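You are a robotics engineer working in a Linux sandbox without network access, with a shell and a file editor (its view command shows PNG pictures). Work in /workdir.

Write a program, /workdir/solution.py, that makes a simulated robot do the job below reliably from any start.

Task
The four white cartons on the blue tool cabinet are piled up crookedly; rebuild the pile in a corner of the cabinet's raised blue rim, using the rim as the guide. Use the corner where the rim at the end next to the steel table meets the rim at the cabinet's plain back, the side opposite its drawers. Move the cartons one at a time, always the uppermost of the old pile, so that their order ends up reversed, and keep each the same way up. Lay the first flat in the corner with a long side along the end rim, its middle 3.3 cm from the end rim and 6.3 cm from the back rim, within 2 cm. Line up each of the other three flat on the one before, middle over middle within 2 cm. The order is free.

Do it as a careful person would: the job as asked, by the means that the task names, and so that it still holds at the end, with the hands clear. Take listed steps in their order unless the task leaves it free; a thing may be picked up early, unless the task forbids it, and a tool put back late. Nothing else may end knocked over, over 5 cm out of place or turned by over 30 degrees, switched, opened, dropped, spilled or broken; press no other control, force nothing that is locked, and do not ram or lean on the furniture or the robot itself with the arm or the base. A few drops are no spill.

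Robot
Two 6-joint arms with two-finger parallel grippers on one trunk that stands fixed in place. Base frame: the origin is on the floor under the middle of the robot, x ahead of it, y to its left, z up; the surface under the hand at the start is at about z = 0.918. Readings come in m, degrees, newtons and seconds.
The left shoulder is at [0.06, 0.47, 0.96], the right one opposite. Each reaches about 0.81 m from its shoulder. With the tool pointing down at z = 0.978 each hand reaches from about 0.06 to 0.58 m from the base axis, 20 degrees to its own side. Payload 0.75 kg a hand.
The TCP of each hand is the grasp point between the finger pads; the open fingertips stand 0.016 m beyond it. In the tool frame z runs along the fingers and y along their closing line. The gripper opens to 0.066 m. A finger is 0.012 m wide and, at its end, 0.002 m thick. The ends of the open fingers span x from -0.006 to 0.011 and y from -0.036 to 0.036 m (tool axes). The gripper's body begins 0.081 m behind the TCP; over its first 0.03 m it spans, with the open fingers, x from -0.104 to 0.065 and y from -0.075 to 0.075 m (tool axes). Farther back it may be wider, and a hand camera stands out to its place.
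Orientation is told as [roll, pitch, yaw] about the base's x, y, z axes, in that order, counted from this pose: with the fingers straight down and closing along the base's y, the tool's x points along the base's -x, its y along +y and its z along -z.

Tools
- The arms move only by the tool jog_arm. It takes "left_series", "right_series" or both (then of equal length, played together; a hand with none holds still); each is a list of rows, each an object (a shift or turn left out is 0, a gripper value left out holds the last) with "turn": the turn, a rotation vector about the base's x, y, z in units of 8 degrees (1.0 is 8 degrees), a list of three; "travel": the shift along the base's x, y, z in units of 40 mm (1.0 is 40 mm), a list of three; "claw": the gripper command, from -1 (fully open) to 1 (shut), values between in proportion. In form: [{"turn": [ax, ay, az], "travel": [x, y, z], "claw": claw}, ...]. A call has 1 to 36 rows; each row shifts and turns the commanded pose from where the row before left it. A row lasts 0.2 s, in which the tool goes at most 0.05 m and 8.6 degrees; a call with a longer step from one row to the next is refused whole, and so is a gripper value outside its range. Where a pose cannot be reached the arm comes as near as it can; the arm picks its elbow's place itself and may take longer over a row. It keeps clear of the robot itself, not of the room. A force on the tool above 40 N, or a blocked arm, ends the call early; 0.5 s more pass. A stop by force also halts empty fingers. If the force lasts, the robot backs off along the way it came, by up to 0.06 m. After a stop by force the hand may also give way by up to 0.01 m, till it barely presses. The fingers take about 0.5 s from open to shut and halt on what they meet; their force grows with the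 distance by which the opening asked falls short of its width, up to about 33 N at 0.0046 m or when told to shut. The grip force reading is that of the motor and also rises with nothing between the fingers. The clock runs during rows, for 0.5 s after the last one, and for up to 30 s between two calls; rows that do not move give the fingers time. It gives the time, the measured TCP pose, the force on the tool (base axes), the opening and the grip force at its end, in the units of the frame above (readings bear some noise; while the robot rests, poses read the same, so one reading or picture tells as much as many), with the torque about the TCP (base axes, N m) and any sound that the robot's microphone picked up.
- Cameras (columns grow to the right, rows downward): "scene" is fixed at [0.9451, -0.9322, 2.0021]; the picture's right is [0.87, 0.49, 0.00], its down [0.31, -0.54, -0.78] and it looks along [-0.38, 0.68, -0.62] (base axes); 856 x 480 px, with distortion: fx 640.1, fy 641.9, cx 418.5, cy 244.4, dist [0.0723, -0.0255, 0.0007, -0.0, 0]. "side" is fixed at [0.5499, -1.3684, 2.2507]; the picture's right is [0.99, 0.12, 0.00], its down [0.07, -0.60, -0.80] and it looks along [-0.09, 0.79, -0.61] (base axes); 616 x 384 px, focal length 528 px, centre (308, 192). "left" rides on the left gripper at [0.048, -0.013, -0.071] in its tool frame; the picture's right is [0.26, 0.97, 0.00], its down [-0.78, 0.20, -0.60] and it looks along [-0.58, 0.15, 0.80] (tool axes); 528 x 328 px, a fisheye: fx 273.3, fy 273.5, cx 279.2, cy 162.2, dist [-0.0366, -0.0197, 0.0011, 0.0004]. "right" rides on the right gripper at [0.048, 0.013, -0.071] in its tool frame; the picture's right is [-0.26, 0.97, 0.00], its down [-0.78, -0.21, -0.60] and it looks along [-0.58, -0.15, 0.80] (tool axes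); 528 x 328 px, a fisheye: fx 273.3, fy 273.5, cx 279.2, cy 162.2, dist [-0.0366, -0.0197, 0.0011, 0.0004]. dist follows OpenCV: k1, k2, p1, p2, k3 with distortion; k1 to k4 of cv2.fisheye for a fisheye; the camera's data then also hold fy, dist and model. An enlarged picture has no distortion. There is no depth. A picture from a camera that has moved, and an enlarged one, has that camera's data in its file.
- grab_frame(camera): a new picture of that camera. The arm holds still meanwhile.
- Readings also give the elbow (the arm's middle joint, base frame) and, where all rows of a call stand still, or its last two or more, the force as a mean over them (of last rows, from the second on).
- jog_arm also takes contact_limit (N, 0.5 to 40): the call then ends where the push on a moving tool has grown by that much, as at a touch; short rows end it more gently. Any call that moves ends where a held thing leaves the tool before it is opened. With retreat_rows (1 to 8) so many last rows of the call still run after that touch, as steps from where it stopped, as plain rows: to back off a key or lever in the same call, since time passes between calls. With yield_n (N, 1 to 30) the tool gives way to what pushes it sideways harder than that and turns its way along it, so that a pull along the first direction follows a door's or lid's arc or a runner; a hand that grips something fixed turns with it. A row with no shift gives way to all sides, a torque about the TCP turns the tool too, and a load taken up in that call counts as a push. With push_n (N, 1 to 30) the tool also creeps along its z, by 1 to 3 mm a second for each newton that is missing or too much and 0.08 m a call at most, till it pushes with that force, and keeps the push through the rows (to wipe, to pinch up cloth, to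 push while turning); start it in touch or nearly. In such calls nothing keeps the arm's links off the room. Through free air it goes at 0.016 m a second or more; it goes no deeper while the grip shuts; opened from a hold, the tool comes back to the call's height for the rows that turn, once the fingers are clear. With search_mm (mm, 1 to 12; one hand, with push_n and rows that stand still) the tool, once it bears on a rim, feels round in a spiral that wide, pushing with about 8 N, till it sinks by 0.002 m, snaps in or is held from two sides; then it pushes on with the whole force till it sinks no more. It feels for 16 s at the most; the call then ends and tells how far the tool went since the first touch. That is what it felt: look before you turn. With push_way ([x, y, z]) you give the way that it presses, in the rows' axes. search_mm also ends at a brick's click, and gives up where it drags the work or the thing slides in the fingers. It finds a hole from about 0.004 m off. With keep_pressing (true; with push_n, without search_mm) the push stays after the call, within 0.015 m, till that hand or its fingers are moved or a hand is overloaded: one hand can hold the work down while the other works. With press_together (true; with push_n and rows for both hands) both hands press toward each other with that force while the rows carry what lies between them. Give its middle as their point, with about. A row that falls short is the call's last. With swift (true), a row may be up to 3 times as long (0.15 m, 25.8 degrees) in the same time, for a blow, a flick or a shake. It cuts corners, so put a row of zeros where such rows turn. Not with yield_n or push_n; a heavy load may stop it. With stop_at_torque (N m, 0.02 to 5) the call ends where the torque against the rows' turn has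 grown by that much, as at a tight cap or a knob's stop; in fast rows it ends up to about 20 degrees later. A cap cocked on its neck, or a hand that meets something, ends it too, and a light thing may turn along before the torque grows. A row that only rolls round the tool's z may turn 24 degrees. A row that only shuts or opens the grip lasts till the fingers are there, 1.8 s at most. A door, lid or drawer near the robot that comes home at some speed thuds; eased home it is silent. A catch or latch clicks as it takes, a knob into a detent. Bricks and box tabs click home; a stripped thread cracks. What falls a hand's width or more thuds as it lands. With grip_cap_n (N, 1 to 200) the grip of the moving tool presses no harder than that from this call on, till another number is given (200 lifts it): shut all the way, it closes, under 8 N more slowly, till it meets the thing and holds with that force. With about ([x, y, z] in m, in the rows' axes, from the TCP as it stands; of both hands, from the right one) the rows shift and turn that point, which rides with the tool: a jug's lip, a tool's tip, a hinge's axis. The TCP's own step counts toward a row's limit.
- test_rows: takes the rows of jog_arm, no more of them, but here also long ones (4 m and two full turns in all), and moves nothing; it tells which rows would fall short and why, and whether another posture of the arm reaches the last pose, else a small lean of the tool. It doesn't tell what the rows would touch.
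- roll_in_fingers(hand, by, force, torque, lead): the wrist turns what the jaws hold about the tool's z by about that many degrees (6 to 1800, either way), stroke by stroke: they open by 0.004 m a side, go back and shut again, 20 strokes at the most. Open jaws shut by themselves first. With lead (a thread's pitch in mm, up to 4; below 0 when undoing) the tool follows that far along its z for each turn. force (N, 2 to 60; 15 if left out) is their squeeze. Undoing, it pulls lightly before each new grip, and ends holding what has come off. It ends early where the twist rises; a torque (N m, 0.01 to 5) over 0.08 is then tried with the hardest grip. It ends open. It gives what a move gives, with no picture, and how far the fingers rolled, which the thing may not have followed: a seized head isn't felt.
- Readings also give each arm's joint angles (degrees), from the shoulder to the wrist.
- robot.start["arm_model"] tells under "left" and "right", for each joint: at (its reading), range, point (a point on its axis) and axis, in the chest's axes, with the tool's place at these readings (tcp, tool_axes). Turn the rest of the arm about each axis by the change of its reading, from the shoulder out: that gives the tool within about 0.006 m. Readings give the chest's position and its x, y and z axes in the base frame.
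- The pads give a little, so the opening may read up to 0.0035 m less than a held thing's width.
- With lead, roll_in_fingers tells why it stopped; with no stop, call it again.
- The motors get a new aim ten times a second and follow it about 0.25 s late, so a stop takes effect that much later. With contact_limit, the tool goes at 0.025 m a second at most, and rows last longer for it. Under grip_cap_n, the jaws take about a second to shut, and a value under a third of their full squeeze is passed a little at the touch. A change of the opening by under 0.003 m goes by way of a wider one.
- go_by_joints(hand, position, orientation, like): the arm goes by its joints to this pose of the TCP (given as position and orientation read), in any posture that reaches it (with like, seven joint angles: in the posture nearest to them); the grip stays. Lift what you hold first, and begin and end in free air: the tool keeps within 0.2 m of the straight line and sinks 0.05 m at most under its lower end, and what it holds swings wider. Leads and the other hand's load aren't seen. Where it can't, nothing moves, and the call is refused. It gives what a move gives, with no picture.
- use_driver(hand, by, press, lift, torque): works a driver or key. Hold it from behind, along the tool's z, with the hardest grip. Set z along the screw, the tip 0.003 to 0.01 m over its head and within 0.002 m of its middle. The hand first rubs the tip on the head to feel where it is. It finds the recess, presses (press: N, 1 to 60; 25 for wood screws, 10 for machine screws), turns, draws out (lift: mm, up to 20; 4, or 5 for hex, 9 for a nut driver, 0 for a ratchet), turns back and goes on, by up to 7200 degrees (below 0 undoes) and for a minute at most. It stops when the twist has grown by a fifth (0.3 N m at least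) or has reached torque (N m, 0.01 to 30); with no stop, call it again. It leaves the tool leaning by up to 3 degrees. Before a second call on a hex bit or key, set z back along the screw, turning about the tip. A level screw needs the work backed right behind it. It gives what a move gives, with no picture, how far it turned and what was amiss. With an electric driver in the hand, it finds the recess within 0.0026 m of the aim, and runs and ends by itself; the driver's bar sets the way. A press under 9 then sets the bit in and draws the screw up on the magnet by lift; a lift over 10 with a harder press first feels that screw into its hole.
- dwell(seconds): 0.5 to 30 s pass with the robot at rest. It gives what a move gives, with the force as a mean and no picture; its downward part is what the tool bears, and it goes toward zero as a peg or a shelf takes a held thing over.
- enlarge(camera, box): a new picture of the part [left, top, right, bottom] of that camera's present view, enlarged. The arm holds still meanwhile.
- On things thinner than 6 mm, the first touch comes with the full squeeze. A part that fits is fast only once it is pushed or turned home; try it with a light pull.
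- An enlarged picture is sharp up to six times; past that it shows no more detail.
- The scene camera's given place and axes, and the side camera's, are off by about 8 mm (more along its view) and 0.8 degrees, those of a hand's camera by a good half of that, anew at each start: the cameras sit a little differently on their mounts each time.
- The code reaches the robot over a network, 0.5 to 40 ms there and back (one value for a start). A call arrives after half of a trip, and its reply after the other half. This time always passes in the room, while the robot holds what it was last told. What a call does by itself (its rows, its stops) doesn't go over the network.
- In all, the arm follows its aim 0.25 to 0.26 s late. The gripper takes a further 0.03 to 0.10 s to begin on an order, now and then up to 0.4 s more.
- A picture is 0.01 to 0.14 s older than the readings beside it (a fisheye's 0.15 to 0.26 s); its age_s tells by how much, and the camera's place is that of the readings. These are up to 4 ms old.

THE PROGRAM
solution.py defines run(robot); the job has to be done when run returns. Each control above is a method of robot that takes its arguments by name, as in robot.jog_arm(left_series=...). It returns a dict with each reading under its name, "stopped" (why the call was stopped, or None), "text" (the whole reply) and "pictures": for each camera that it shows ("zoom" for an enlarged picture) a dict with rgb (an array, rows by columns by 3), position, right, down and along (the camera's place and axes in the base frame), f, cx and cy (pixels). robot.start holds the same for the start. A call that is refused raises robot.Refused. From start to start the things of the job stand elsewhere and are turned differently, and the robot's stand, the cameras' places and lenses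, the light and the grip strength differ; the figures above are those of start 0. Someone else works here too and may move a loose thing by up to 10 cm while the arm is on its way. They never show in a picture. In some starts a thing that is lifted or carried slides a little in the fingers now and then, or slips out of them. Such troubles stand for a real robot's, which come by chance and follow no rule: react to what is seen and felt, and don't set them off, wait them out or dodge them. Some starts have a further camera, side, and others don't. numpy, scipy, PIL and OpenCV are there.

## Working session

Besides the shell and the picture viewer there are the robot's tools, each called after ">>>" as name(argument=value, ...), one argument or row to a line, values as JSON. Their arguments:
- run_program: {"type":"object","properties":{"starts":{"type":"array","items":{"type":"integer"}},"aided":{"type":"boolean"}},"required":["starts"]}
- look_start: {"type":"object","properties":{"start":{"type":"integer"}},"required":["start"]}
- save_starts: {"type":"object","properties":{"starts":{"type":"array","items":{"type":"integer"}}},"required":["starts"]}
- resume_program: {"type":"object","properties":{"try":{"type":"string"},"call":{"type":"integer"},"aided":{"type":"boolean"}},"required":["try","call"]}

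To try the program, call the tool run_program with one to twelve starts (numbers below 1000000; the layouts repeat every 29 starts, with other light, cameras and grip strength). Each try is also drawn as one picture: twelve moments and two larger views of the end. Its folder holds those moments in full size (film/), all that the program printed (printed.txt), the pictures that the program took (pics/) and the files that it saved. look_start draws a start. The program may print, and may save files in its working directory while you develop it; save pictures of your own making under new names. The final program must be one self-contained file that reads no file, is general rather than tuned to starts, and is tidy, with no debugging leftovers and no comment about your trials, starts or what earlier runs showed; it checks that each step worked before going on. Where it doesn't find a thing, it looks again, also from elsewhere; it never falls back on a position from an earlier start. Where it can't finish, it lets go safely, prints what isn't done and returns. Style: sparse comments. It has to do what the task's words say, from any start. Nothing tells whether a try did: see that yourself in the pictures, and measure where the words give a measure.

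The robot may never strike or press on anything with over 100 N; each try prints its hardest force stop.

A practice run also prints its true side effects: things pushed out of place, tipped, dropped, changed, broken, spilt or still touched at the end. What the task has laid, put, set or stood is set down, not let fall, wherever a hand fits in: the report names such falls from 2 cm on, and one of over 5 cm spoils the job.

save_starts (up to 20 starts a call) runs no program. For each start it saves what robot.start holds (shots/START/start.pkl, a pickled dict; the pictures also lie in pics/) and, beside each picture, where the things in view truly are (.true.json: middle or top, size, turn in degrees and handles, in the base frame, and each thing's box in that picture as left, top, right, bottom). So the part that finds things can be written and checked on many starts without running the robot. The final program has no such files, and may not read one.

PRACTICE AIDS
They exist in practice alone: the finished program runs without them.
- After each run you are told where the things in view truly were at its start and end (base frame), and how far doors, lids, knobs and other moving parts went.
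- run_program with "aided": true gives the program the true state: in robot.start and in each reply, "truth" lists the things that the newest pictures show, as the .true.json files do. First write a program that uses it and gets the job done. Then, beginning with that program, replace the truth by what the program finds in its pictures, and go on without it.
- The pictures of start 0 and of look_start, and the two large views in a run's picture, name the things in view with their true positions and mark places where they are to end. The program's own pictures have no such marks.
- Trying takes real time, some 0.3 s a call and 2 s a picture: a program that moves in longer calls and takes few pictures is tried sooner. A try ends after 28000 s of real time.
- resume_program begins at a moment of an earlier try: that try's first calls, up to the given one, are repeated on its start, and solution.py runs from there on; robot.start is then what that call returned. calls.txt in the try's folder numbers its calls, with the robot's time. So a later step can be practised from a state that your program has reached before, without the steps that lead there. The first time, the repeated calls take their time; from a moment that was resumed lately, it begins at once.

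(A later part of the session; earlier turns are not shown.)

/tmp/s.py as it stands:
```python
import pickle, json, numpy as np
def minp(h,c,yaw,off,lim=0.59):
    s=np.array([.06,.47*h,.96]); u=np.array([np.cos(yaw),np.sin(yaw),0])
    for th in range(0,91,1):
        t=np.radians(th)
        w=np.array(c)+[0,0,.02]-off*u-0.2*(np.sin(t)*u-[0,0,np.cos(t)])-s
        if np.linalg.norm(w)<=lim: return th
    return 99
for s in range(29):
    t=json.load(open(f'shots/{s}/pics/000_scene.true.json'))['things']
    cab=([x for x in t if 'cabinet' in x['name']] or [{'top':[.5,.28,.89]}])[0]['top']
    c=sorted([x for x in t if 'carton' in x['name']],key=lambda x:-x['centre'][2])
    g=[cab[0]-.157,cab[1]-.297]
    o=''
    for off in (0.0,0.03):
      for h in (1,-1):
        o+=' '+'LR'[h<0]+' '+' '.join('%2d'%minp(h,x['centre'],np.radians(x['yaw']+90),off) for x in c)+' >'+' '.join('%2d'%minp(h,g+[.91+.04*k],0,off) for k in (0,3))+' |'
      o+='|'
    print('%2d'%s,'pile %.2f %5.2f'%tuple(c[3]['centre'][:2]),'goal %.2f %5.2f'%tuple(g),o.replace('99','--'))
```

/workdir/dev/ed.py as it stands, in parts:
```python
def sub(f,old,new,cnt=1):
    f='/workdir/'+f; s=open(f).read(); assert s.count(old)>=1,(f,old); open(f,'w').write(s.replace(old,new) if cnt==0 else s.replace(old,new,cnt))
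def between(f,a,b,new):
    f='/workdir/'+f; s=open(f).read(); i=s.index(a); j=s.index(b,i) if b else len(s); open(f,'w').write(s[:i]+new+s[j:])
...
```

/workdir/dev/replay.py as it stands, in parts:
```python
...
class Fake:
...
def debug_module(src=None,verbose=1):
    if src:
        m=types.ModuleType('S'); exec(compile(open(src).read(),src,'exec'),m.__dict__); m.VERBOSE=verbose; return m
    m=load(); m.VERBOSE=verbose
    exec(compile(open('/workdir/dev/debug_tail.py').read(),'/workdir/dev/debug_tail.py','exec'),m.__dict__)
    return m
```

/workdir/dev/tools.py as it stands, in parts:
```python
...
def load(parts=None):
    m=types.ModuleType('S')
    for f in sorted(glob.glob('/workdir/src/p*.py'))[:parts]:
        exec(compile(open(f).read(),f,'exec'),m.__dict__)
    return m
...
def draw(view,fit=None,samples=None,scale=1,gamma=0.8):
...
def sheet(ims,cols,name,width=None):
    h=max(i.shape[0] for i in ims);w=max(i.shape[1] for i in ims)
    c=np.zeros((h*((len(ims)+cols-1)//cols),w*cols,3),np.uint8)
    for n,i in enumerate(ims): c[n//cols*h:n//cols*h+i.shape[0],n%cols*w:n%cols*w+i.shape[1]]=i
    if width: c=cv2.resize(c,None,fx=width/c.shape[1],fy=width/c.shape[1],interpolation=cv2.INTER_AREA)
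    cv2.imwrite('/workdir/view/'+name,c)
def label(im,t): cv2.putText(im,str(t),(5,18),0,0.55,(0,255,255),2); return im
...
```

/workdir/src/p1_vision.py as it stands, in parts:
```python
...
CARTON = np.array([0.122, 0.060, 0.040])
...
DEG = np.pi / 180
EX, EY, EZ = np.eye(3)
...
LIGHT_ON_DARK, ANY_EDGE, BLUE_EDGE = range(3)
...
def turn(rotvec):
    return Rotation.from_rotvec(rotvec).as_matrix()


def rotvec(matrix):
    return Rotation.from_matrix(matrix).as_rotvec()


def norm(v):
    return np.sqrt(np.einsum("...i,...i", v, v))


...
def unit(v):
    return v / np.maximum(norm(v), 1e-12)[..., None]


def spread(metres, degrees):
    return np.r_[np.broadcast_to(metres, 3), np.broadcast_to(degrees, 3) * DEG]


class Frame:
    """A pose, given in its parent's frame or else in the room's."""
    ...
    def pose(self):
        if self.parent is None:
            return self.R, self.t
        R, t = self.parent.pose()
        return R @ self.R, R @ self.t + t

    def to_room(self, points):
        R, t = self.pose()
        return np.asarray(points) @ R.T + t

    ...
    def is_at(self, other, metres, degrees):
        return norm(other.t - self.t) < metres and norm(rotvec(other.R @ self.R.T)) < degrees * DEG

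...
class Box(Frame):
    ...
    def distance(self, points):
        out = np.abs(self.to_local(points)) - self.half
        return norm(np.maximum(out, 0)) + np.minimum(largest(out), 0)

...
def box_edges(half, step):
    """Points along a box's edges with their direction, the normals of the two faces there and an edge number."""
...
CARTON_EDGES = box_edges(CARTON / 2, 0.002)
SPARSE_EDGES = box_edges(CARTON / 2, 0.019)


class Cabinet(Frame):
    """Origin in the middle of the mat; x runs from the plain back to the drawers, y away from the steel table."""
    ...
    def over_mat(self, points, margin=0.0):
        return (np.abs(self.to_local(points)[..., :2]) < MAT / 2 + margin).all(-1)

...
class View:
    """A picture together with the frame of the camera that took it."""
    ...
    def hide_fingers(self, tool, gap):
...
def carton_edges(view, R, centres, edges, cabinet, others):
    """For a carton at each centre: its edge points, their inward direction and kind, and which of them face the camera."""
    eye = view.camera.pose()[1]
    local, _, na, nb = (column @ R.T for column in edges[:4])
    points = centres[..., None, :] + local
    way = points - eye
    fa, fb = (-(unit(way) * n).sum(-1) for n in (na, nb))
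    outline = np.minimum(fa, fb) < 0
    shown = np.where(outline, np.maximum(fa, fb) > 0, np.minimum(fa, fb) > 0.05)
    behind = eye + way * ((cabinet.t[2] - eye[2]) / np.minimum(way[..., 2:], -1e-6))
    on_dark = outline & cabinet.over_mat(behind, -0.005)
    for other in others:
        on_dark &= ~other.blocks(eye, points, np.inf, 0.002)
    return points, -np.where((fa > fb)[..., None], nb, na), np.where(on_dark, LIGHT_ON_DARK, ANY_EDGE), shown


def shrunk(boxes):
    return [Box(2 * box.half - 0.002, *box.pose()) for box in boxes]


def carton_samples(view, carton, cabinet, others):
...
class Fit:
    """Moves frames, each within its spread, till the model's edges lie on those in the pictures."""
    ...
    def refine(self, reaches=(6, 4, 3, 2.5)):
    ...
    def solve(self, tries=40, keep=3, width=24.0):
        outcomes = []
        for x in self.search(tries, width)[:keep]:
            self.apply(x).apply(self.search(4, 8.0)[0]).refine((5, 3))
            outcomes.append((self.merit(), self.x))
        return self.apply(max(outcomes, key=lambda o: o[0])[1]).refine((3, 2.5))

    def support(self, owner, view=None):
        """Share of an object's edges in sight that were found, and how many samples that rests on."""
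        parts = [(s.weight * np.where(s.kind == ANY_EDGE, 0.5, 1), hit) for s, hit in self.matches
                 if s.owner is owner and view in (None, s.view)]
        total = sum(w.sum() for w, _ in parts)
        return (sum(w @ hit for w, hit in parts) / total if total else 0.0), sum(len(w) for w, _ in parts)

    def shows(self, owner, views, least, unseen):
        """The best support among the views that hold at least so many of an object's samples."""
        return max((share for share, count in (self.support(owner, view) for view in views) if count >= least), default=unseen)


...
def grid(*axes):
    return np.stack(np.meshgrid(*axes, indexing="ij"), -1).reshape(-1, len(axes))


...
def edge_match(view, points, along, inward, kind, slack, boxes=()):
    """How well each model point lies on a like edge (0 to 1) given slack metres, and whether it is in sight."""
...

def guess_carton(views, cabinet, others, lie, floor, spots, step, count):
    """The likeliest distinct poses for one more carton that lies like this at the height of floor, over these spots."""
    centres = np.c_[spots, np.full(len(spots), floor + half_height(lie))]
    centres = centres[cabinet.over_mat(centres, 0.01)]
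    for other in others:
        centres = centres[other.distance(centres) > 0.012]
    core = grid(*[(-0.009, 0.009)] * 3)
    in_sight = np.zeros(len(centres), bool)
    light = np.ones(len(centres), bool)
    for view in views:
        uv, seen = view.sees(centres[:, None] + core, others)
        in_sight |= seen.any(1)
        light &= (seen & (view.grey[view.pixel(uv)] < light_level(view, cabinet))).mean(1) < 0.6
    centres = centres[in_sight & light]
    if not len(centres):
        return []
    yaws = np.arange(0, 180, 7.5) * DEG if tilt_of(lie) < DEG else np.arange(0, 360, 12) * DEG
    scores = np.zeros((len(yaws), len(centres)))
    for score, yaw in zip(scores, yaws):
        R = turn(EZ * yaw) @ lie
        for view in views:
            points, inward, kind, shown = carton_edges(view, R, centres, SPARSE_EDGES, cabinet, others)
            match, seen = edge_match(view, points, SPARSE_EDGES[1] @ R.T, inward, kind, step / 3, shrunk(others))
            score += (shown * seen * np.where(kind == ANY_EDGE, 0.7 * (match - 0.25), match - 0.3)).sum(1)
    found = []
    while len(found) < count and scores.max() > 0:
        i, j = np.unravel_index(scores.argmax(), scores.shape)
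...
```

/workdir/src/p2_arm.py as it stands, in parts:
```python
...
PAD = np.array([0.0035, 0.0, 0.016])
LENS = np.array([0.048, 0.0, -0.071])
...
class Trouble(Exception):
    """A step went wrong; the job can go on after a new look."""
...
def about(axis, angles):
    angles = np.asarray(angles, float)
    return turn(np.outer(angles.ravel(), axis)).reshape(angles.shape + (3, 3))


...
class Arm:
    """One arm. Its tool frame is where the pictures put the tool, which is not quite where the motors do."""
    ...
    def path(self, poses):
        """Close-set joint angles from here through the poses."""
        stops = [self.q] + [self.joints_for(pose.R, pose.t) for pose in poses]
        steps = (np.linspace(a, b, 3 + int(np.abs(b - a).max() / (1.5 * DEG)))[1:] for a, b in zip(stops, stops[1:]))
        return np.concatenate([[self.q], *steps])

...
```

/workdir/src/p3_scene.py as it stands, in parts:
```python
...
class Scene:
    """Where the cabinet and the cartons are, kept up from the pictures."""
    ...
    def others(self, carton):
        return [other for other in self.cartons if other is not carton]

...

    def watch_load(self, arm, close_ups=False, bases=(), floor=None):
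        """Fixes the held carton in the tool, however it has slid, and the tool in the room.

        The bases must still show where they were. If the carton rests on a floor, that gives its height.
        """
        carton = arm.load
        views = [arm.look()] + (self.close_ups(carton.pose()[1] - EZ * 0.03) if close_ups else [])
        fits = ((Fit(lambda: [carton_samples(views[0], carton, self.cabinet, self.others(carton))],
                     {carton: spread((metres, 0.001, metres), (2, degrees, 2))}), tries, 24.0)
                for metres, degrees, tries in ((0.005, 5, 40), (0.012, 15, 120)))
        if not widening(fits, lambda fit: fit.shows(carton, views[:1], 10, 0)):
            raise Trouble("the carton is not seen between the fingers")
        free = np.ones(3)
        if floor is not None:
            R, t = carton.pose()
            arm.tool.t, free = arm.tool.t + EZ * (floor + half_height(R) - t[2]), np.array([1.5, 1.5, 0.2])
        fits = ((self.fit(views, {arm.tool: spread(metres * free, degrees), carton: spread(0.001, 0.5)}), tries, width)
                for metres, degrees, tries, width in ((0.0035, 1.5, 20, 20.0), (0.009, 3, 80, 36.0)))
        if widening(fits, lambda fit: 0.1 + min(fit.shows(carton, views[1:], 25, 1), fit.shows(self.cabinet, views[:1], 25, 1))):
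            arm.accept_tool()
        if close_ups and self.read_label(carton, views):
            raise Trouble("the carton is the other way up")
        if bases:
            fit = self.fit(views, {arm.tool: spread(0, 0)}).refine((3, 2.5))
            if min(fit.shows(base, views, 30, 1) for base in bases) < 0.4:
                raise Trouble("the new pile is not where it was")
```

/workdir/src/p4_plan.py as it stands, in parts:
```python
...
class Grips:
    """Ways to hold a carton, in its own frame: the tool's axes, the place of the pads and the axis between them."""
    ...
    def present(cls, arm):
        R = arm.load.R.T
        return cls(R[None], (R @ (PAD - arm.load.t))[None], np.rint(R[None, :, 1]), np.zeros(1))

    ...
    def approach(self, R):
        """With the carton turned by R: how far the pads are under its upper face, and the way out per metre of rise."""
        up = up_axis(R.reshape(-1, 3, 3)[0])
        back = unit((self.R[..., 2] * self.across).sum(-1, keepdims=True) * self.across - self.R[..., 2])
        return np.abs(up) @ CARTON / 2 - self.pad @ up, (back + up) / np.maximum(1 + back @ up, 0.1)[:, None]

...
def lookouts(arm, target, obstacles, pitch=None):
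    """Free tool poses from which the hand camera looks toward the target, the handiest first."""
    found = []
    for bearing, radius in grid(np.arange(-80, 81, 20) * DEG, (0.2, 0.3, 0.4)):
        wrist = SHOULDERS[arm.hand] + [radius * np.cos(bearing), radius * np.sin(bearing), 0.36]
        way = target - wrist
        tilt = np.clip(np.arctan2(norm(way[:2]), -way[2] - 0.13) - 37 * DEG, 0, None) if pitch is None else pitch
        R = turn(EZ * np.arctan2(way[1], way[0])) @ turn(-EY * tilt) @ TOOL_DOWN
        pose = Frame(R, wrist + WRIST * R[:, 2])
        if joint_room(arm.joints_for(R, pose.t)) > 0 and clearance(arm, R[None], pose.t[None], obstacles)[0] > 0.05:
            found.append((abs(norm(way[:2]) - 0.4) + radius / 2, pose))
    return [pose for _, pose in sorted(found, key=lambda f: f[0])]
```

View /workdir/view/s.png

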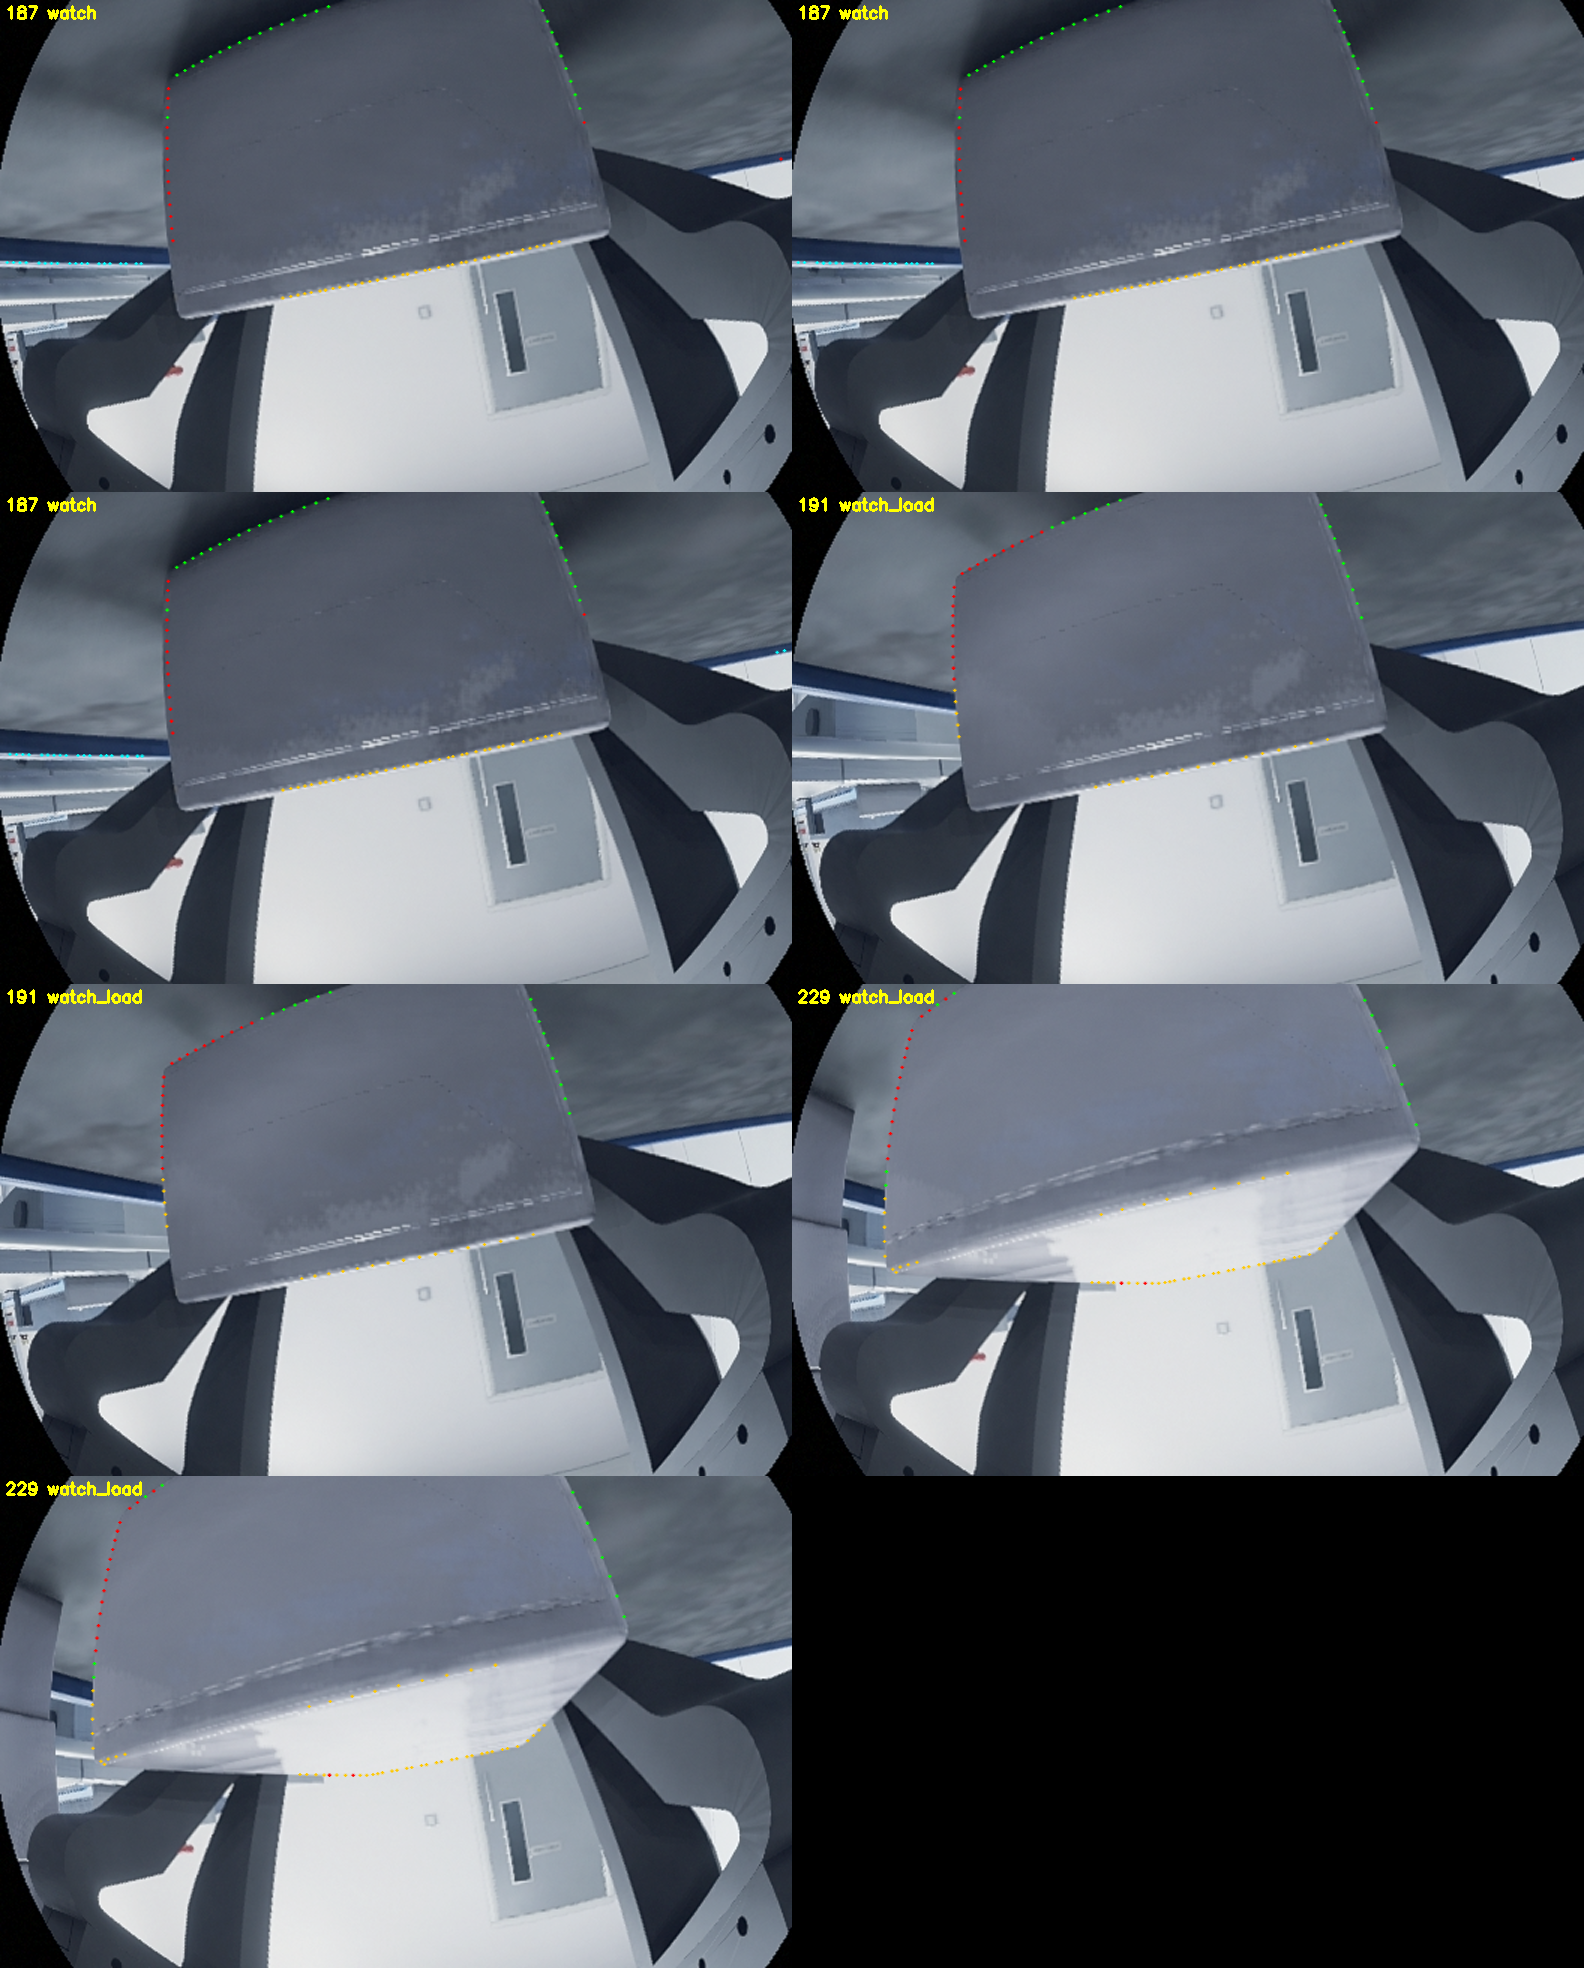

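```bash
cd /workdir; cp -r src src_v5; cat > dev/mk_looks.py <<'EOF'
import sys; sys.path.insert(0,'/workdir')
from dev.replay import *
for run in sys.argv[1:]:
    S=debug_module(verbose=0); S._p=lambda *a:None; S.print=lambda *a:None
    F=Fake(run); out=[]; cur=[None]
    def wrap(name):
        old=getattr(S.Scene,name)
        def new(sc,arm,*a,**k):
            c=arm.load if name=='watch_load' else a[0]
            d=dict(run=run,name=name,hand=arm.hand,args={x:bool(y) if x!='floor' else y for x,y in k.items()}); cur[0]=(d,sc,c)
            try: old(sc,arm,*a,**k); d['ok']=True
            except S.Trouble: d['ok']=False; raise
            finally:
                if 'pic' in d:
                    d['after']=(c.R.copy(),c.t.copy()); d['tool_after']=(arm.tool.R.copy(),arm.tool.t.copy()); out.append(d)
                cur[0]=None
        setattr(S.Scene,name,new)
    wrap('watch_load'); wrap('watch')
    oldlook=S.Arm.look
    def look(arm):
        v=oldlook(arm)
        if cur[0]:
            d,sc,c=cur[0]
            d.update(call=F.i,path=F.paths[F.i,arm.hand],pic=F.log[F.i][2]['pictures'][arm.hand],mount=(arm.mount.R,arm.mount.t),tool=(arm.tool.R.copy(),arm.tool.t.copy()),gap=arm.gap,
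                     cab=(sc.cabinet.R.copy(),sc.cabinet.t.copy()),carton=(c.R.copy(),c.t.copy()),others=[(o.R.copy(),o.t.copy()) for o in sc.others(c)])
        return v
    S.Arm.look=look
    try: S.run(F)
    except Diverged as e: print(run,'diverged',e)
    print(run,len(out),F.i,len(F.log),flush=True)
    pickle.dump(out,open(f'/workdir/dev/looks/{run}.pkl','wb'))
EOF
mkdir -p dev/looks; ls runs/*/rec.pkl | cut -d/ -f2 | tr '\n' ' '
(./py dev/mk_looks.py 023_start206 023_start211 023_start213 023_start219 023_start221 023_start222 > /tmp/a.txt 2>&1 &
./py dev/mk_looks.py 023_start223 023_start226 023_start228 023_start229 023_start230 023_start231 > /tmp/b.txt 2>&1; wait); cat /tmp/a.txt /tmp/b.txt
```

```text
008_start10 008_start2 008_start26 008_start5 010_start1 010_start26 010_start3 010_start4 010_start6 010_start7 010_start8 010_start9 011_start2 011_start21 011_start24 011_start26 011_start4 011_start5 011_start6 011_start7 012_start30 012_start31 012_start34 012_start38 012_start40 012_start42 012_start45 012_start49 012_start50 012_start53 013_start55 013_start66 013_start68 013_start70 013_start72 013_start73 013_start75 013_start76 013_start77 013_start80 013_start81 013_start83 014_start61 014_start66 014_start72 014_start73 014_start78 014_start83 014_start85 014_start86 020_start118 020_start125 020_start147 020_start176 021_start2 021_start31 021_start7 021_start9 022_start1 022_start11 022_start2 022_start5 022_start6 023_start206 023_start211 023_start213 023_start219 023_start221 023_start222 023_start223 023_start226 023_start228 023_start229 023_start230 023_start231 023_start206 34 182 183
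023_start211 32 177 178
023_start213 49 267 268
023_start219 69 376 377
023_start221 41 218 219
023_start222 35 201 202
023_start223 37 200 201
023_start226 32 177 178
023_start228 64 339 340
023_start229 60 335 336
023_start230 54 290 291
023_start231 71 392 393
```

```bash
cd /workdir; ls runs/013_start55 runs/012_start30; grep -c "" runs/013_start55/*.py 2>/dev/null; ls -la runs/*.py 2>/dev/null | head
```

```text
runs/012_start30:
calls.txt
dbg.txt
film.png
printed.txt
rec.pkl
solution.py

runs/013_start55:
calls.txt
dbg.txt
film
film.png
pics
printed.txt
rec.pkl
solution.py
1784
```

```bash
cd /workdir; sed -i "s|S=debug_module(verbose=0); S._p|S=debug_module(src=None if run.startswith('023') else f'/workdir/runs/{run}/solution.py',verbose=0); S._p|" dev/mk_looks.py; for r in runs/01[34]* runs/02[0-2]*; do [ -d $r/pics ] && echo -n "$(basename $r) "; done; 
(timeout 570 ./py dev/mk_looks.py 013_start55 013_start66 013_start68 013_start70 013_start72 013_start73 013_start75 013_start76 013_start77 013_start80 > /tmp/a.txt 2>&1 &
timeout 570 ./py dev/mk_looks.py 013_start81 013_start83 014_start61 014_start66 014_start72 014_start73 014_start78 014_start83 014_start85 014_start86 > /tmp/b.txt 2>&1; wait); cat /tmp/a.txt /tmp/b.txt | cut -c1-200
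```

```text
013_start55 013_start66 013_start68 013_start70 013_start72 013_start73 013_start75 013_start76 013_start77 013_start80 013_start81 013_start83 014_start61 014_start66 014_start72 014_start73 014_start78 014_start83 014_start85 014_start86 020_start118 020_start125 020_start147 020_start176 021_start2 021_start31 021_start7 021_start9 022_start1 022_start11 022_start2 022_start5 022_start6 013_start55 35 206 207
013_start66 28 158 159
013_start68 44 255 256
013_start70 29 163 164
013_start72 44 238 239
013_start73 29 165 166
013_start75 28 158 159
013_start76 35 196 197
013_start77 30 169 170
013_start80 33 188 189
013_start81 33 193 194
013_start83 78 409 410
014_start61 32 172 173
014_start66 33 179 180
014_start72 32 177 178
014_start73 34 187 188
014_start78 32 175 176
014_start83 62 322 323
014_start85 49 258 259
014_start86 55 288 289
```

```bash
cd /workdir; cat > dev/looks.py <<'EOF'
from dev.tools import *
from PIL import Image
def records(name,pat='*'):
    return [d for f in sorted(glob.glob(f'/workdir/dev/looks/{pat}.pkl')) for d in pickle.load(open(f,'rb')) if d['name']==name]
class A: pass
def setup(S,d):
    arm=S.Arm.__new__(S.Arm); arm.hand=d['hand']; arm.tool=S.Frame(*d['tool']); arm.gap=d['gap']; arm.mount=S.Frame(*d['mount'])
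    sc=S.Scene.__new__(S.Scene); sc.cabinet=S.Cabinet(0,0,0); sc.cabinet.R,sc.cabinet.t=d['cab']; sc.wide={}; sc.lost=[]; sc.label=None
    c=S.Box(S.CARTON,*d['carton'],parent=arm.tool if d['name']=='watch_load' else None)
    sc.order=[S.Box(S.CARTON,*o) for o in d['others']]+[c]
    arm.load=c if d['name']=='watch_load' else None
    v=S.View(dict(d['pic'],rgb=np.array(Image.open(d['path']).convert('RGB'))),S.Frame(*d['mount'],arm.tool)); v.hide_fingers(arm.tool,arm.gap)
    arm.look=lambda:v; arm.accept_tool=lambda:None
    return sc,arm,c,v
EOF
cat > dev/t_l1.py <<'EOF'
import sys; sys.path.insert(0,'/workdir')
from dev.looks import *
S=load(); R=records('watch_load'); print(len(R))
rows=[]
for d in R:
    sc,arm,c,v=setup(S,d)
    c.R,c.t=d['after']
    f=S.Fit(lambda:[S.carton_samples(v,c,sc.cabinet,sc.others(c))],{c:S.spread(0.001,0.5)}).refine((3,2.5))
    dt=(d['after'][1]-d['carton'][1])*1000; dr=S.rotvec(d['after'][0]@d['carton'][0].T)*57.3
    sup=f.support(c); rows.append(sup[0])
    if sup[0]<0.72 or S.norm(dt)>4 or S.norm(dr)>4: print(d['run'],d['call'],d['ok'],'%.2f/%d'%sup,fmt(dt),fmt(dr))
print(np.percentile(rows,[1,5,10,25,50]))
EOF
time ./py dev/t_l1.py
```

```text
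636
013_start55 120 True 0.68/60    0.6    0.2    0.7    0.1    1.0   -0.4
013_start68 71 True 0.98/110   11.7   -0.3   11.7   -0.3   -0.3    0.7
013_start68 74 True 0.98/117    5.5   -0.1    3.9    0.4    2.5   -0.2
013_start68 208 True 0.69/80   -0.3   -0.5    0.3    0.6   -0.0    0.2
013_start73 103 True 0.81/97   -1.1    0.0   -3.2    5.8   -2.8   -2.0
013_start73 106 True 0.89/97    1.2   -0.4    3.1   -4.9    2.6    2.5
013_start76 110 True 0.71/94    0.3   -0.1   -0.1    0.5    0.0   -0.1
013_start76 176 True 0.71/79   -0.2   -0.6    0.4    0.1   -0.2   -0.0
013_start80 30 True 0.99/112    5.2   -0.2    6.7   -0.9    0.7    0.1
013_start80 107 True 1.00/113    4.1    0.2    5.7    0.2    2.7   -0.1
013_start81 101 True 0.92/97    3.8    0.4    4.3    0.3    2.4   -0.1
014_start61 30 True 0.96/107    2.9    0.1    3.6   -0.7    0.4    0.1
014_start72 31 True 1.00/94    2.3   -0.4    4.9    0.5    0.4    0.4
014_start85 234 True 0.61/97   -0.5   -0.0    0.2    0.5   -0.3   -0.1
014_start85 246 True 0.72/92    2.8    0.4    2.0   -0.3   -0.1   -0.0
023_start206 164 True 0.94/98    4.1   -0.4   -2.7   -0.5    2.6   -0.1
023_start213 120 True 0.93/105    4.3   -0.1    5.3   -0.6    1.9    0.8
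023_start213 157 True 0.99/83    3.0   -0.0    4.3    0.3   -0.0    0.1
023_start219 169 True 0.99/107    4.1   -0.2    4.8   -0.6    2.1    0.8
023_start219 305 False 0.19/100    0.0    0.0    0.0    0.0    0.0    0.0
023_start219 308 False 0.06/101    0.0    0.0    0.0    0.0    0.0    0.0
023_start219 313 False 0.11/99    0.0    0.0    0.0    0.0    0.0    0.0
023_start219 318 False 0.06/101    0.0    0.0    0.0    0.0    0.0    0.0
023_start219 323 True 0.73/63   12.3    0.3  -11.4   -2.0    8.3    1.9
023_start219 328 True 0.84/63    5.9    0.5    2.1   -2.4    3.9    2.2
023_start219 331 False 0.33/64    0.0    0.0    0.0    0.0    0.0    0.0
023_start219 334 False 0.19/62    0.0    0.0    0.0    0.0    0.0    0.0
023_start219 339 False 0.21/61    0.0    0.0    0.0    0.0    0.0    0.0
023_start219 344 False 0.18/63    0.0    0.0    0.0    0.0    0.0    0.0
023_start219 349 False 0.22/62    0.0    0.0    0.0    0.0    0.0    0.0
023_start219 354 False 0.24/64    0.0    0.0    0.0    0.0    0.0    0.0
023_start219 359 False 0.22/64    0.0    0.0    0.0    0.0    0.0    0.0
023_start219 364 False 0.22/64    0.0    0.0    0.0    0.0    0.0    0.0
023_start219 369 False 0.24/64    0.0    0.0    0.0    0.0    0.0    0.0
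023_start221 76 True 0.94/68    3.8    0.1    3.3   -0.7    3.7    1.1
023_start221 194 True 0.64/77   -0.6   -0.5    0.4    0.6   -0.1    0.8
023_start221 206 True 0.92/77    3.4   -0.2    3.3    0.2    1.9    0.2
023_start223 95 True 0.87/104    1.9   -1.2    3.6    1.3   -0.1   -0.7
023_start223 103 True 0.97/100    3.4    1.9    2.4   -1.9    3.7   -0.8
023_start228 162 True 1.00/103    2.1   -0.4    5.3    0.2    0.6    0.1
023_start229 66 True 0.72/77    0.3   -0.2    0.3    0.2    0.4    0.1
023_start229 69 True 0.72/77    0.4   -0.1    0.2    0.1    0.5    0.0
023_start229 193 True 0.99/103    1.5   -0.2    6.1   -0.2    0.6   -0.1
023_start229 237 True 0.96/58    2.6   -0.8    1.0    0.5    6.0    0.8
023_start229 242 True 0.63/58    0.6    0.4    0.8   -0.1    1.0   -0.2
023_start230 125 True 0.70/76   -0.1    0.3    0.0   -0.4    0.0   -0.2
023_start230 191 False 0.56/58    0.0    0.0    0.0    0.0    0.0    0.0
023_start230 194 True 0.58/58   -0.3   -0.6   -0.2   -0.2    0.3    0.3
023_start230 199 True 0.68/76    0.1    0.1    0.3    0.2   -0.1   -0.3
023_start230 229 False 0.59/83    0.0    0.0    0.0    0.0    0.0    0.0
023_start231 52 True 1.00/47   -3.6   -0.3   -1.8    2.5    1.4   -0.7
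023_start231 160 True 0.97/112   -4.4   -0.7    4.9    1.3   -0.8    0.1
[0.21064066 0.7530337  0.87254618 0.94466109 0.98314978]
real	0m13.502s
user	0m12.227s
sys	0m0.843s
```

```bash
cd /workdir; cat dev/ed.py; cat > dev/t_l2.py <<'EOF'
import sys; sys.path.insert(0,'/workdir')
from dev.looks import *
S=load()
old=S.carton_edges
def variant(mode,dist):
    def f(view,R,centres,edges,cabinet,others):
        points,inward,kind,shown=old(view,R,centres,edges,cabinet,others)
        if mode==0: return points,inward,kind,shown
        way=points-view.camera.pose()[1]
        na,nb=edges[2]@R.T,edges[3]@R.T
        face=np.where(((way*na).sum(-1)<(way*nb).sum(-1))[...,None],na,nb)
        shade=(S.norm(way)<dist)&(face[...,2]<0.5)
        return points,inward,np.where(shade,S.ANY_EDGE,kind),shown
    return f
for name in ('watch_load','watch'):
  R=[d for d in records(name) if not(d['run']=='023_start219' and d['call']>=305) and (d['ok'] or name=='watch_load')]
  res=[]
  for d in R:
    sc,arm,c,v=setup(S,d); row=[]
    for mode,dist in ((0,0),(1,0.06),(1,0.1),(1,0.2)):
        S.carton_edges=variant(mode,dist)
        c.R,c.t=d['after']; arm.tool.R,arm.tool.t=d['tool_after']
        f=S.Fit(lambda:[S.carton_samples(v,c,sc.cabinet,sc.others(c))],{c:S.spread(0.001,0.5)}).refine((3,2.5))
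        row.append(f.support(c)[0])
    res.append(row)
  res=np.array(res); print(name,len(res)); print(np.percentile(res,[0,1,5,10,25,50],axis=0).round(2))
  for i in np.argsort(res[:,2])[:6]: print(R[i]['run'],R[i]['call'],res[i].round(2))
EOF
time ./py dev/t_l2.py
```

```text
def sub(f,old,new,cnt=1):
    f='/workdir/'+f; s=open(f).read(); assert s.count(old)>=1,(f,old); open(f,'w').write(s.replace(old,new) if cnt==0 else s.replace(old,new,cnt))
def between(f,a,b,new):
    f='/workdir/'+f; s=open(f).read(); i=s.index(a); j=s.index(b,i) if b else len(s); open(f,'w').write(s[:i]+new+s[j:])
V,A,C,P,J=['src/p%s.py'%x for x in ('1_vision','2_arm','3_scene','4_plan','5_job')]
watch_load 621
[[0.56 0.52 0.72 0.72]
 [0.68 0.69 0.82 0.82]
 [0.82 0.82 0.87 0.87]
 [0.88 0.88 0.9  0.9 ]
 [0.95 0.95 0.96 0.96]
 [0.98 0.98 0.99 0.99]]
014_start85 246 [0.73 0.72 0.72 0.72]
023_start219 114 [0.73 0.72 0.74 0.74]
023_start221 194 [0.64 0.73 0.78 0.78]
023_start221 37 [0.84 0.82 0.79 0.79]
013_start73 103 [0.81 0.81 0.8  0.8 ]
023_start213 86 [0.81 0.8  0.8  0.8 ]
watch 713
[[0.65 0.67 0.73 0.73]
 [0.73 0.74 0.81 0.81]
 [0.87 0.87 0.89 0.89]
 [0.9  0.91 0.93 0.93]
 [0.96 0.96 0.97 0.97]
 [0.99 0.99 0.99 0.99]]
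013_start73 159 [0.73 0.73 0.73 0.73]
013_start73 122 [0.73 0.73 0.73 0.73]
013_start73 82 [0.73 0.73 0.73 0.73]
023_start229 125 [0.73 0.73 0.73 0.73]
023_start229 130 [0.77 0.77 0.77 0.77]
014_start85 108 [0.82 0.81 0.78 0.78]
real	0m47.267s
user	0m43.442s
sys	0m2.065s
```

```bash
cd /workdir/dev; cat > _e.py <<'EOF'
from ed import *
sub(V,'''    on_dark = outline & cabinet.over_mat(behind, -0.005)
''','''    # Close to the hand, a side face may lie in its shadow and be as dark as the mat.
    lit = (norm(way) > 0.1) | (np.where(fa > fb, na[:, 2], nb[:, 2]) > 0.5)
    on_dark = outline & lit & cabinet.over_mat(behind, -0.005)
''')
sub(V,'''SPARSE_EDGES = box_edges(CARTON / 2, 0.019)
''','''COARSE_EDGES = box_edges(CARTON / 2, 0.008)
SPARSE_EDGES = box_edges(CARTON / 2, 0.019)
''')
sub(V,'''def guess_carton(views, cabinet, others, lie, floor, spots, step, count):
''','''def edge_scores(view, R, centres, edges, cabinet, others, slack):
    """How well the picture bears out a carton at each centre."""
    points, inward, kind, shown = carton_edges(view, R, centres, edges, cabinet, others)
    match, seen = edge_match(view, points, edges[1] @ R.T, inward, kind, slack, shrunk(others))
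    return (shown * seen * np.where(kind == ANY_EDGE, 0.7 * (match - 0.25), match - 0.3)).sum(1)


def guess_carton(views, cabinet, others, lie, floor, spots, step, count):
''')
between(V,'''    scores = np.zeros((len(yaws), len(centres)))
''','''    found = []
    while len(found) < count''','''    scores = np.array([sum(edge_scores(view, turn(EZ * yaw) @ lie, centres, SPARSE_EDGES, cabinet, others, step / 3)
                           for view in views) for yaw in yaws])
''')
sub(C,'''    def watch_load(self, arm''','''    def guess_slides(self, arm, view, count):
        """The likeliest distinct poses, in the tool, of a carton that has slid and swung between the fingers."""
        carton, slides = arm.load, grid(np.arange(-0.033, 0.034, 0.003), [0], np.arange(-0.033, 0.034, 0.003))
        scored = []
        for swing in about(EY, np.arange(-36, 37, 4) * DEG):
            pose = Box(CARTON, swing @ carton.R, PAD + swing @ (carton.t - PAD))
            held = slides[(pose.distance(PAD - slides) < 0.004) & (pose.distance(LENS - slides) > 0.004)]
            if len(held):
                scores = edge_scores(view, arm.tool.R @ pose.R, arm.tool.to_room(pose.t + held), COARSE_EDGES,
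                                     self.cabinet, [], 0.001)
                scored += [(scores[i], Frame(pose.R, pose.t + held[i])) for i in np.argsort(-scores)[:20]]
        found = []
        for _, pose in sorted(scored, key=lambda outcome: -outcome[0]):
            if len(found) < count and not any(pose.is_at(other, 0.006, 6) for other in found):
                found.append(pose)
        return found

    def find_load(self, arm, view):
        """Whether the held carton shows in the hand's view; brings its place in the tool up to date."""
        carton = arm.load
        before = Frame(carton.R, carton.t)

        def fitted(pose, metres, degrees, tries, width):
            carton.R, carton.t = pose.R, pose.t
            fit = Fit(lambda: [carton_samples(view, carton, self.cabinet, self.others(carton))],
                      {carton: spread((metres, 0.001, metres), (2, degrees, 2))}).solve(tries, 3, width)
            slid = norm(carton.t - before.t) / 0.1 + norm(rotvec(carton.R @ before.R.T)) / (200 * DEG)
            share = fit.shows(carton, [view], 10, 0)
            return share - slid, share, Frame(carton.R, carton.t)

        outcomes = [fitted(before, 0.005, 5, 40, 24.0)]
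        if outcomes[0][1] < 0.85:
            carton.R, carton.t = before.R, before.t
            outcomes += [fitted(pose, 0.003, 3, 12, 16.0) for pose in self.guess_slides(arm, view, 6)]
        _, share, pose = max(outcomes, key=lambda outcome: outcome[0])
        pose = pose if share > 0.6 else before
        carton.R, carton.t = pose.R, pose.t
        return share > 0.6

    def watch_load(self, arm''')
between(C,'''        fits = ((Fit(lambda: [carton_samples(views[0], carton''','''            raise Trouble("the carton is not seen''','''        if not self.find_load(arm, views[0]):
''')
EOF
python3 _e.py; cd ..; cat > dev/t_l3.py <<'EOF'
import sys,time; sys.path.insert(0,'/workdir')
from dev.looks import *
S=load(); part=int(sys.argv[1]); rng=np.random.default_rng(part)
R=records('watch_load')
if part==9:
  ims=[]
  for d in [d for d in R if d['run']=='023_start219' and d['call'] in (305,308,313,318)]+[d for d in R if d['run']=='023_start230' and not d['ok']]:
    sc,arm,c,v=setup(S,d); t0=time.time(); ok=sc.find_load(arm,v); dt=time.time()-t0
    f=S.Fit(lambda:[S.carton_samples(v,c,sc.cabinet,sc.others(c))],{c:S.spread(0.0001,0.01)}).refine((3,2.5))
    g=S.Grips.present(arm)
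    print(d['call'],ok,'%.2f/%d'%f.support(c),fmt((c.t-d['carton'][1])*1000),fmt(S.rotvec(c.R@d['carton'][0].T)*57.3),'depth %.1f'%(1000*g.approach(c.pose()[0])[0][0]),'%.1fs'%dt); ims.append(label(draw(v,f),d['call']))
  sheet(ims,3,'s.png'); sys.exit()
R=[d for d in R if not(d['run']=='023_start219' and d['call']>=305)][part::8]
errs=[];T=[]
for d in R:
    sc,arm,c,v=setup(S,d); true=S.Frame(*d['after'])
    down=arm.tool.R.T@-S.EZ; down[1]=0
    sl=rng.uniform(0,0.028)*S.unit(down)+rng.normal(size=3)*[.004,0,.004]; sw=S.turn(S.EY*rng.normal()*8*S.DEG)
    c.R,c.t=sw@true.R,S.PAD+sw@(true.t-sl-S.PAD)
    t0=time.time(); ok=sc.find_load(arm,v); T.append(time.time()-t0)
    e=(S.norm(c.t-true.t)*1000,S.norm(S.rotvec(c.R@true.R.T))*57.3); errs.append(e)
    if not ok or e[0]>4 or e[1]>4:
        f=S.Fit(lambda:[S.carton_samples(v,c,sc.cabinet,sc.others(c))],{c:S.spread(0.0001,0.01)}).refine((3,2.5))
        print(d['run'],d['call'],ok,'%.2f/%d'%f.support(c),'slide',fmt(sl*1000),'%.0f'%(S.rotvec(sw)[1]*57.3),'err',fmt((c.t-true.t)*1000),fmt(S.rotvec(c.R@true.R.T)*57.3))
print(len(errs),np.percentile(errs,[50,90,97],axis=0).round(1).T,'time',np.percentile(T,[50,100]).round(1))
EOF
./py dev/t_l3.py 9; (./py dev/t_l3.py 0 > /tmp/a.txt 2>&1 & ./py dev/t_l3.py 1 > /tmp/b.txt 2>&1; wait); cat /tmp/a.txt /tmp/b.txt
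```

```text
305 True 0.99/94   16.6   -0.3   23.0   -1.0   -0.8   -1.0 depth -3.0 0.6s
308 True 1.00/93   16.6   -0.3   23.0   -1.0   -1.0   -1.1 depth -3.0 0.5s
313 True 1.00/93   16.7   -0.3   22.9   -1.0   -0.8   -1.1 depth -3.0 0.5s
318 True 1.00/94   16.7   -0.3   23.0   -1.0   -1.0   -1.0 depth -3.0 0.5s
191 True 1.00/75   -0.2   -0.3    0.2   -0.2    0.1   -0.1 depth 20.5 0.1s
229 True 0.87/86   -0.3   -0.5    0.5    0.0   -0.6   -0.1 depth 21.2 0.1s
013_start55 33 True 0.79/85 slide   16.3    0.0    6.4 -4 err  -17.0    0.8   -5.1    1.7  -19.8   -1.3
013_start55 120 True 0.82/45 slide   25.6    0.0   12.6 -10 err  -27.9   -0.0  -23.7   -0.5   -5.9    0.4
013_start66 30 True 0.72/45 slide   19.1    0.0   12.0 -10 err  -13.6    0.1  -10.5    0.8   -5.9   -0.1
013_start72 183 True 0.80/43 slide   20.0    0.0   27.7 11 err  -21.5    0.6  -18.2    0.9    6.6    0.1
013_start77 37 True 0.82/69 slide   20.2    0.0   16.2 16 err  -25.0    0.2   -5.9    0.2   14.1    0.9
014_start61 160 True 0.94/131 slide    2.7    0.0   20.9 -0 err    0.8   -3.5  -14.3   -0.5   -1.8    0.1
014_start73 79 True 0.89/85 slide    7.0    0.0   18.8 -19 err    5.1   -0.6   -2.2    0.8   -1.7    1.1
014_start73 159 True 0.66/80 slide    6.0    0.0   25.4 15 err   -7.2   -0.7  -24.4    0.1   21.7    0.0
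014_start78 69 True 0.68/40 slide   14.4    0.0   26.9 7 err  -18.3   -0.0  -22.9    0.1    7.1   -0.3
014_start86 158 True 0.83/109 slide    7.9    0.0   24.0 -4 err   -7.8    0.5  -26.2   -1.1  -11.4    1.9
023_start211 116 True 0.76/60 slide    7.3    0.0    5.1 7 err   -2.7   -0.1   -5.0   -1.1    7.7   -1.3
Traceback (most recent call last):
  File "/workdir/dev/t_l3.py", line 20, in <module>
    t0=time.time(); ok=sc.find_load(arm,v); T.append(time.time()-t0)
                       ~~~~~~~~~~~~^^^^^^^
  File "/workdir/src/p3_scene.py", line 236, in find_load
    outcomes += [fitted(pose, 0.003, 3, 12, 16.0) for pose in self.guess_slides(arm, view, 6)]
                 ~~~~~~^^^^^^^^^^^^^^^^^^^^^^^^^^
  File "/workdir/src/p3_scene.py", line 228, in fitted
    {carton: spread((metres, 0.001, metres), (2, degrees, 2))}).solve(tries, 3, width)
                                                                ~~~~~^^^^^^^^^^^^^^^^^
  File "/workdir/src/p1_vision.py", line 441, in solve
    self.apply(x).apply(self.search(4, 8.0)[0]).refine((5, 3))
                        ~~~~~~~~~~~^^^^^^^^
  File "/workdir/src/p1_vision.py", line 407, in search
    if all(np.percentile(np.abs(everything @ (x - other)), 90) > 3 for other in best):
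       ~~~^^^^^^^^^^^^^^^^^^^^^^^^^^^^^^^^^^^^^^^^^^^^^^^^^^^^^^^^^^^^^^^^^^^^^^^^^^^
  File "/workdir/src/p1_vision.py", line 407, in <genexpr>
    if all(np.percentile(np.abs(everything @ (x - other)), 90) > 3 for other in best):
           ~~~~~~~~~~~~~^^^^^^^^^^^^^^^^^^^^^^^^^^^^^^^^^^^^^^
IndexError: index -1 is out of bounds for axis 0 with size 0
013_start55 36 True 0.78/74 slide   16.8    0.0   -0.3 7 err   -3.7    0.3    3.8    0.7   -0.3    0.5
013_start66 35 True 1.00/39 slide   19.7    0.0   11.1 -4 err   -1.1   -0.0   -0.6   -0.2   -3.9   -1.4
013_start76 144 True 0.90/103 slide    2.6    0.0   16.0 2 err   -1.7   -2.4   -7.8   -0.2    1.5   -0.3
014_start61 27 True 0.76/50 slide    7.3    0.0   21.8 20 err  -10.0   -0.0  -23.4    0.4   21.7   -0.1
014_start66 27 True 0.97/63 slide   15.4    0.0   10.3 -1 err   -3.7   -0.2   -3.9    1.1   -5.4    0.1
014_start66 108 True 0.88/30 slide   13.2    0.0    8.4 -9 err   -7.2   -0.1   -5.6   -0.2   -6.8    0.7
014_start83 152 True 0.92/24 slide   13.3    0.0   33.4 7 err  -18.3   -0.0  -32.1   -0.0    6.6   -0.5
014_start85 191 True 0.89/39 slide   23.4    0.0   20.1 -5 err  -22.5    0.3  -26.2    0.7    0.8   -0.7
014_start85 246 True 0.93/72 slide    0.4    0.0    0.5 -2 err    4.9   -0.0    3.5    0.4    6.1   -0.3
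023_start211 121 True 0.78/62 slide    5.7    0.0   -2.9 14 err   -4.8    0.4   -0.7   -0.2   12.9    0.6
023_start213 33 True 0.74/43 slide    9.0    0.0    8.7 3 err  -12.6    0.3   -8.2   -0.8    1.7    1.0
023_start222 107 True 0.97/37 slide   21.4    0.0   23.2 1 err  -22.5   -0.1  -24.5   -0.2    2.8    0.6
023_start223 179 True 0.88/57 slide   12.7    0.0   15.4 8 err  -17.0   -0.2  -10.4   -1.2   20.2    0.8
023_start229 55 True 0.97/86 slide   17.1    0.0   -0.3 2 err   -5.0   -0.7   -5.0    0.8   -6.8    0.4
023_start229 242 True 0.84/96 slide   22.5    0.0   10.5 7 err   -7.9    0.0   -6.1    0.1  -11.9   -0.0
023_start230 266 True 0.80/47 slide   14.9    0.0   16.4 6 err  -18.0    0.2  -11.4    1.7   12.2    0.1
023_start231 97 True 0.86/89 slide   -3.9    0.0    7.3 -11 err   -4.7   -0.1   -4.4    0.4   -7.2   -0.0
78 [[ 0.2  9.3 30.8]
 [ 0.3  6.7 12.7]] time [0.1 0.6]
```

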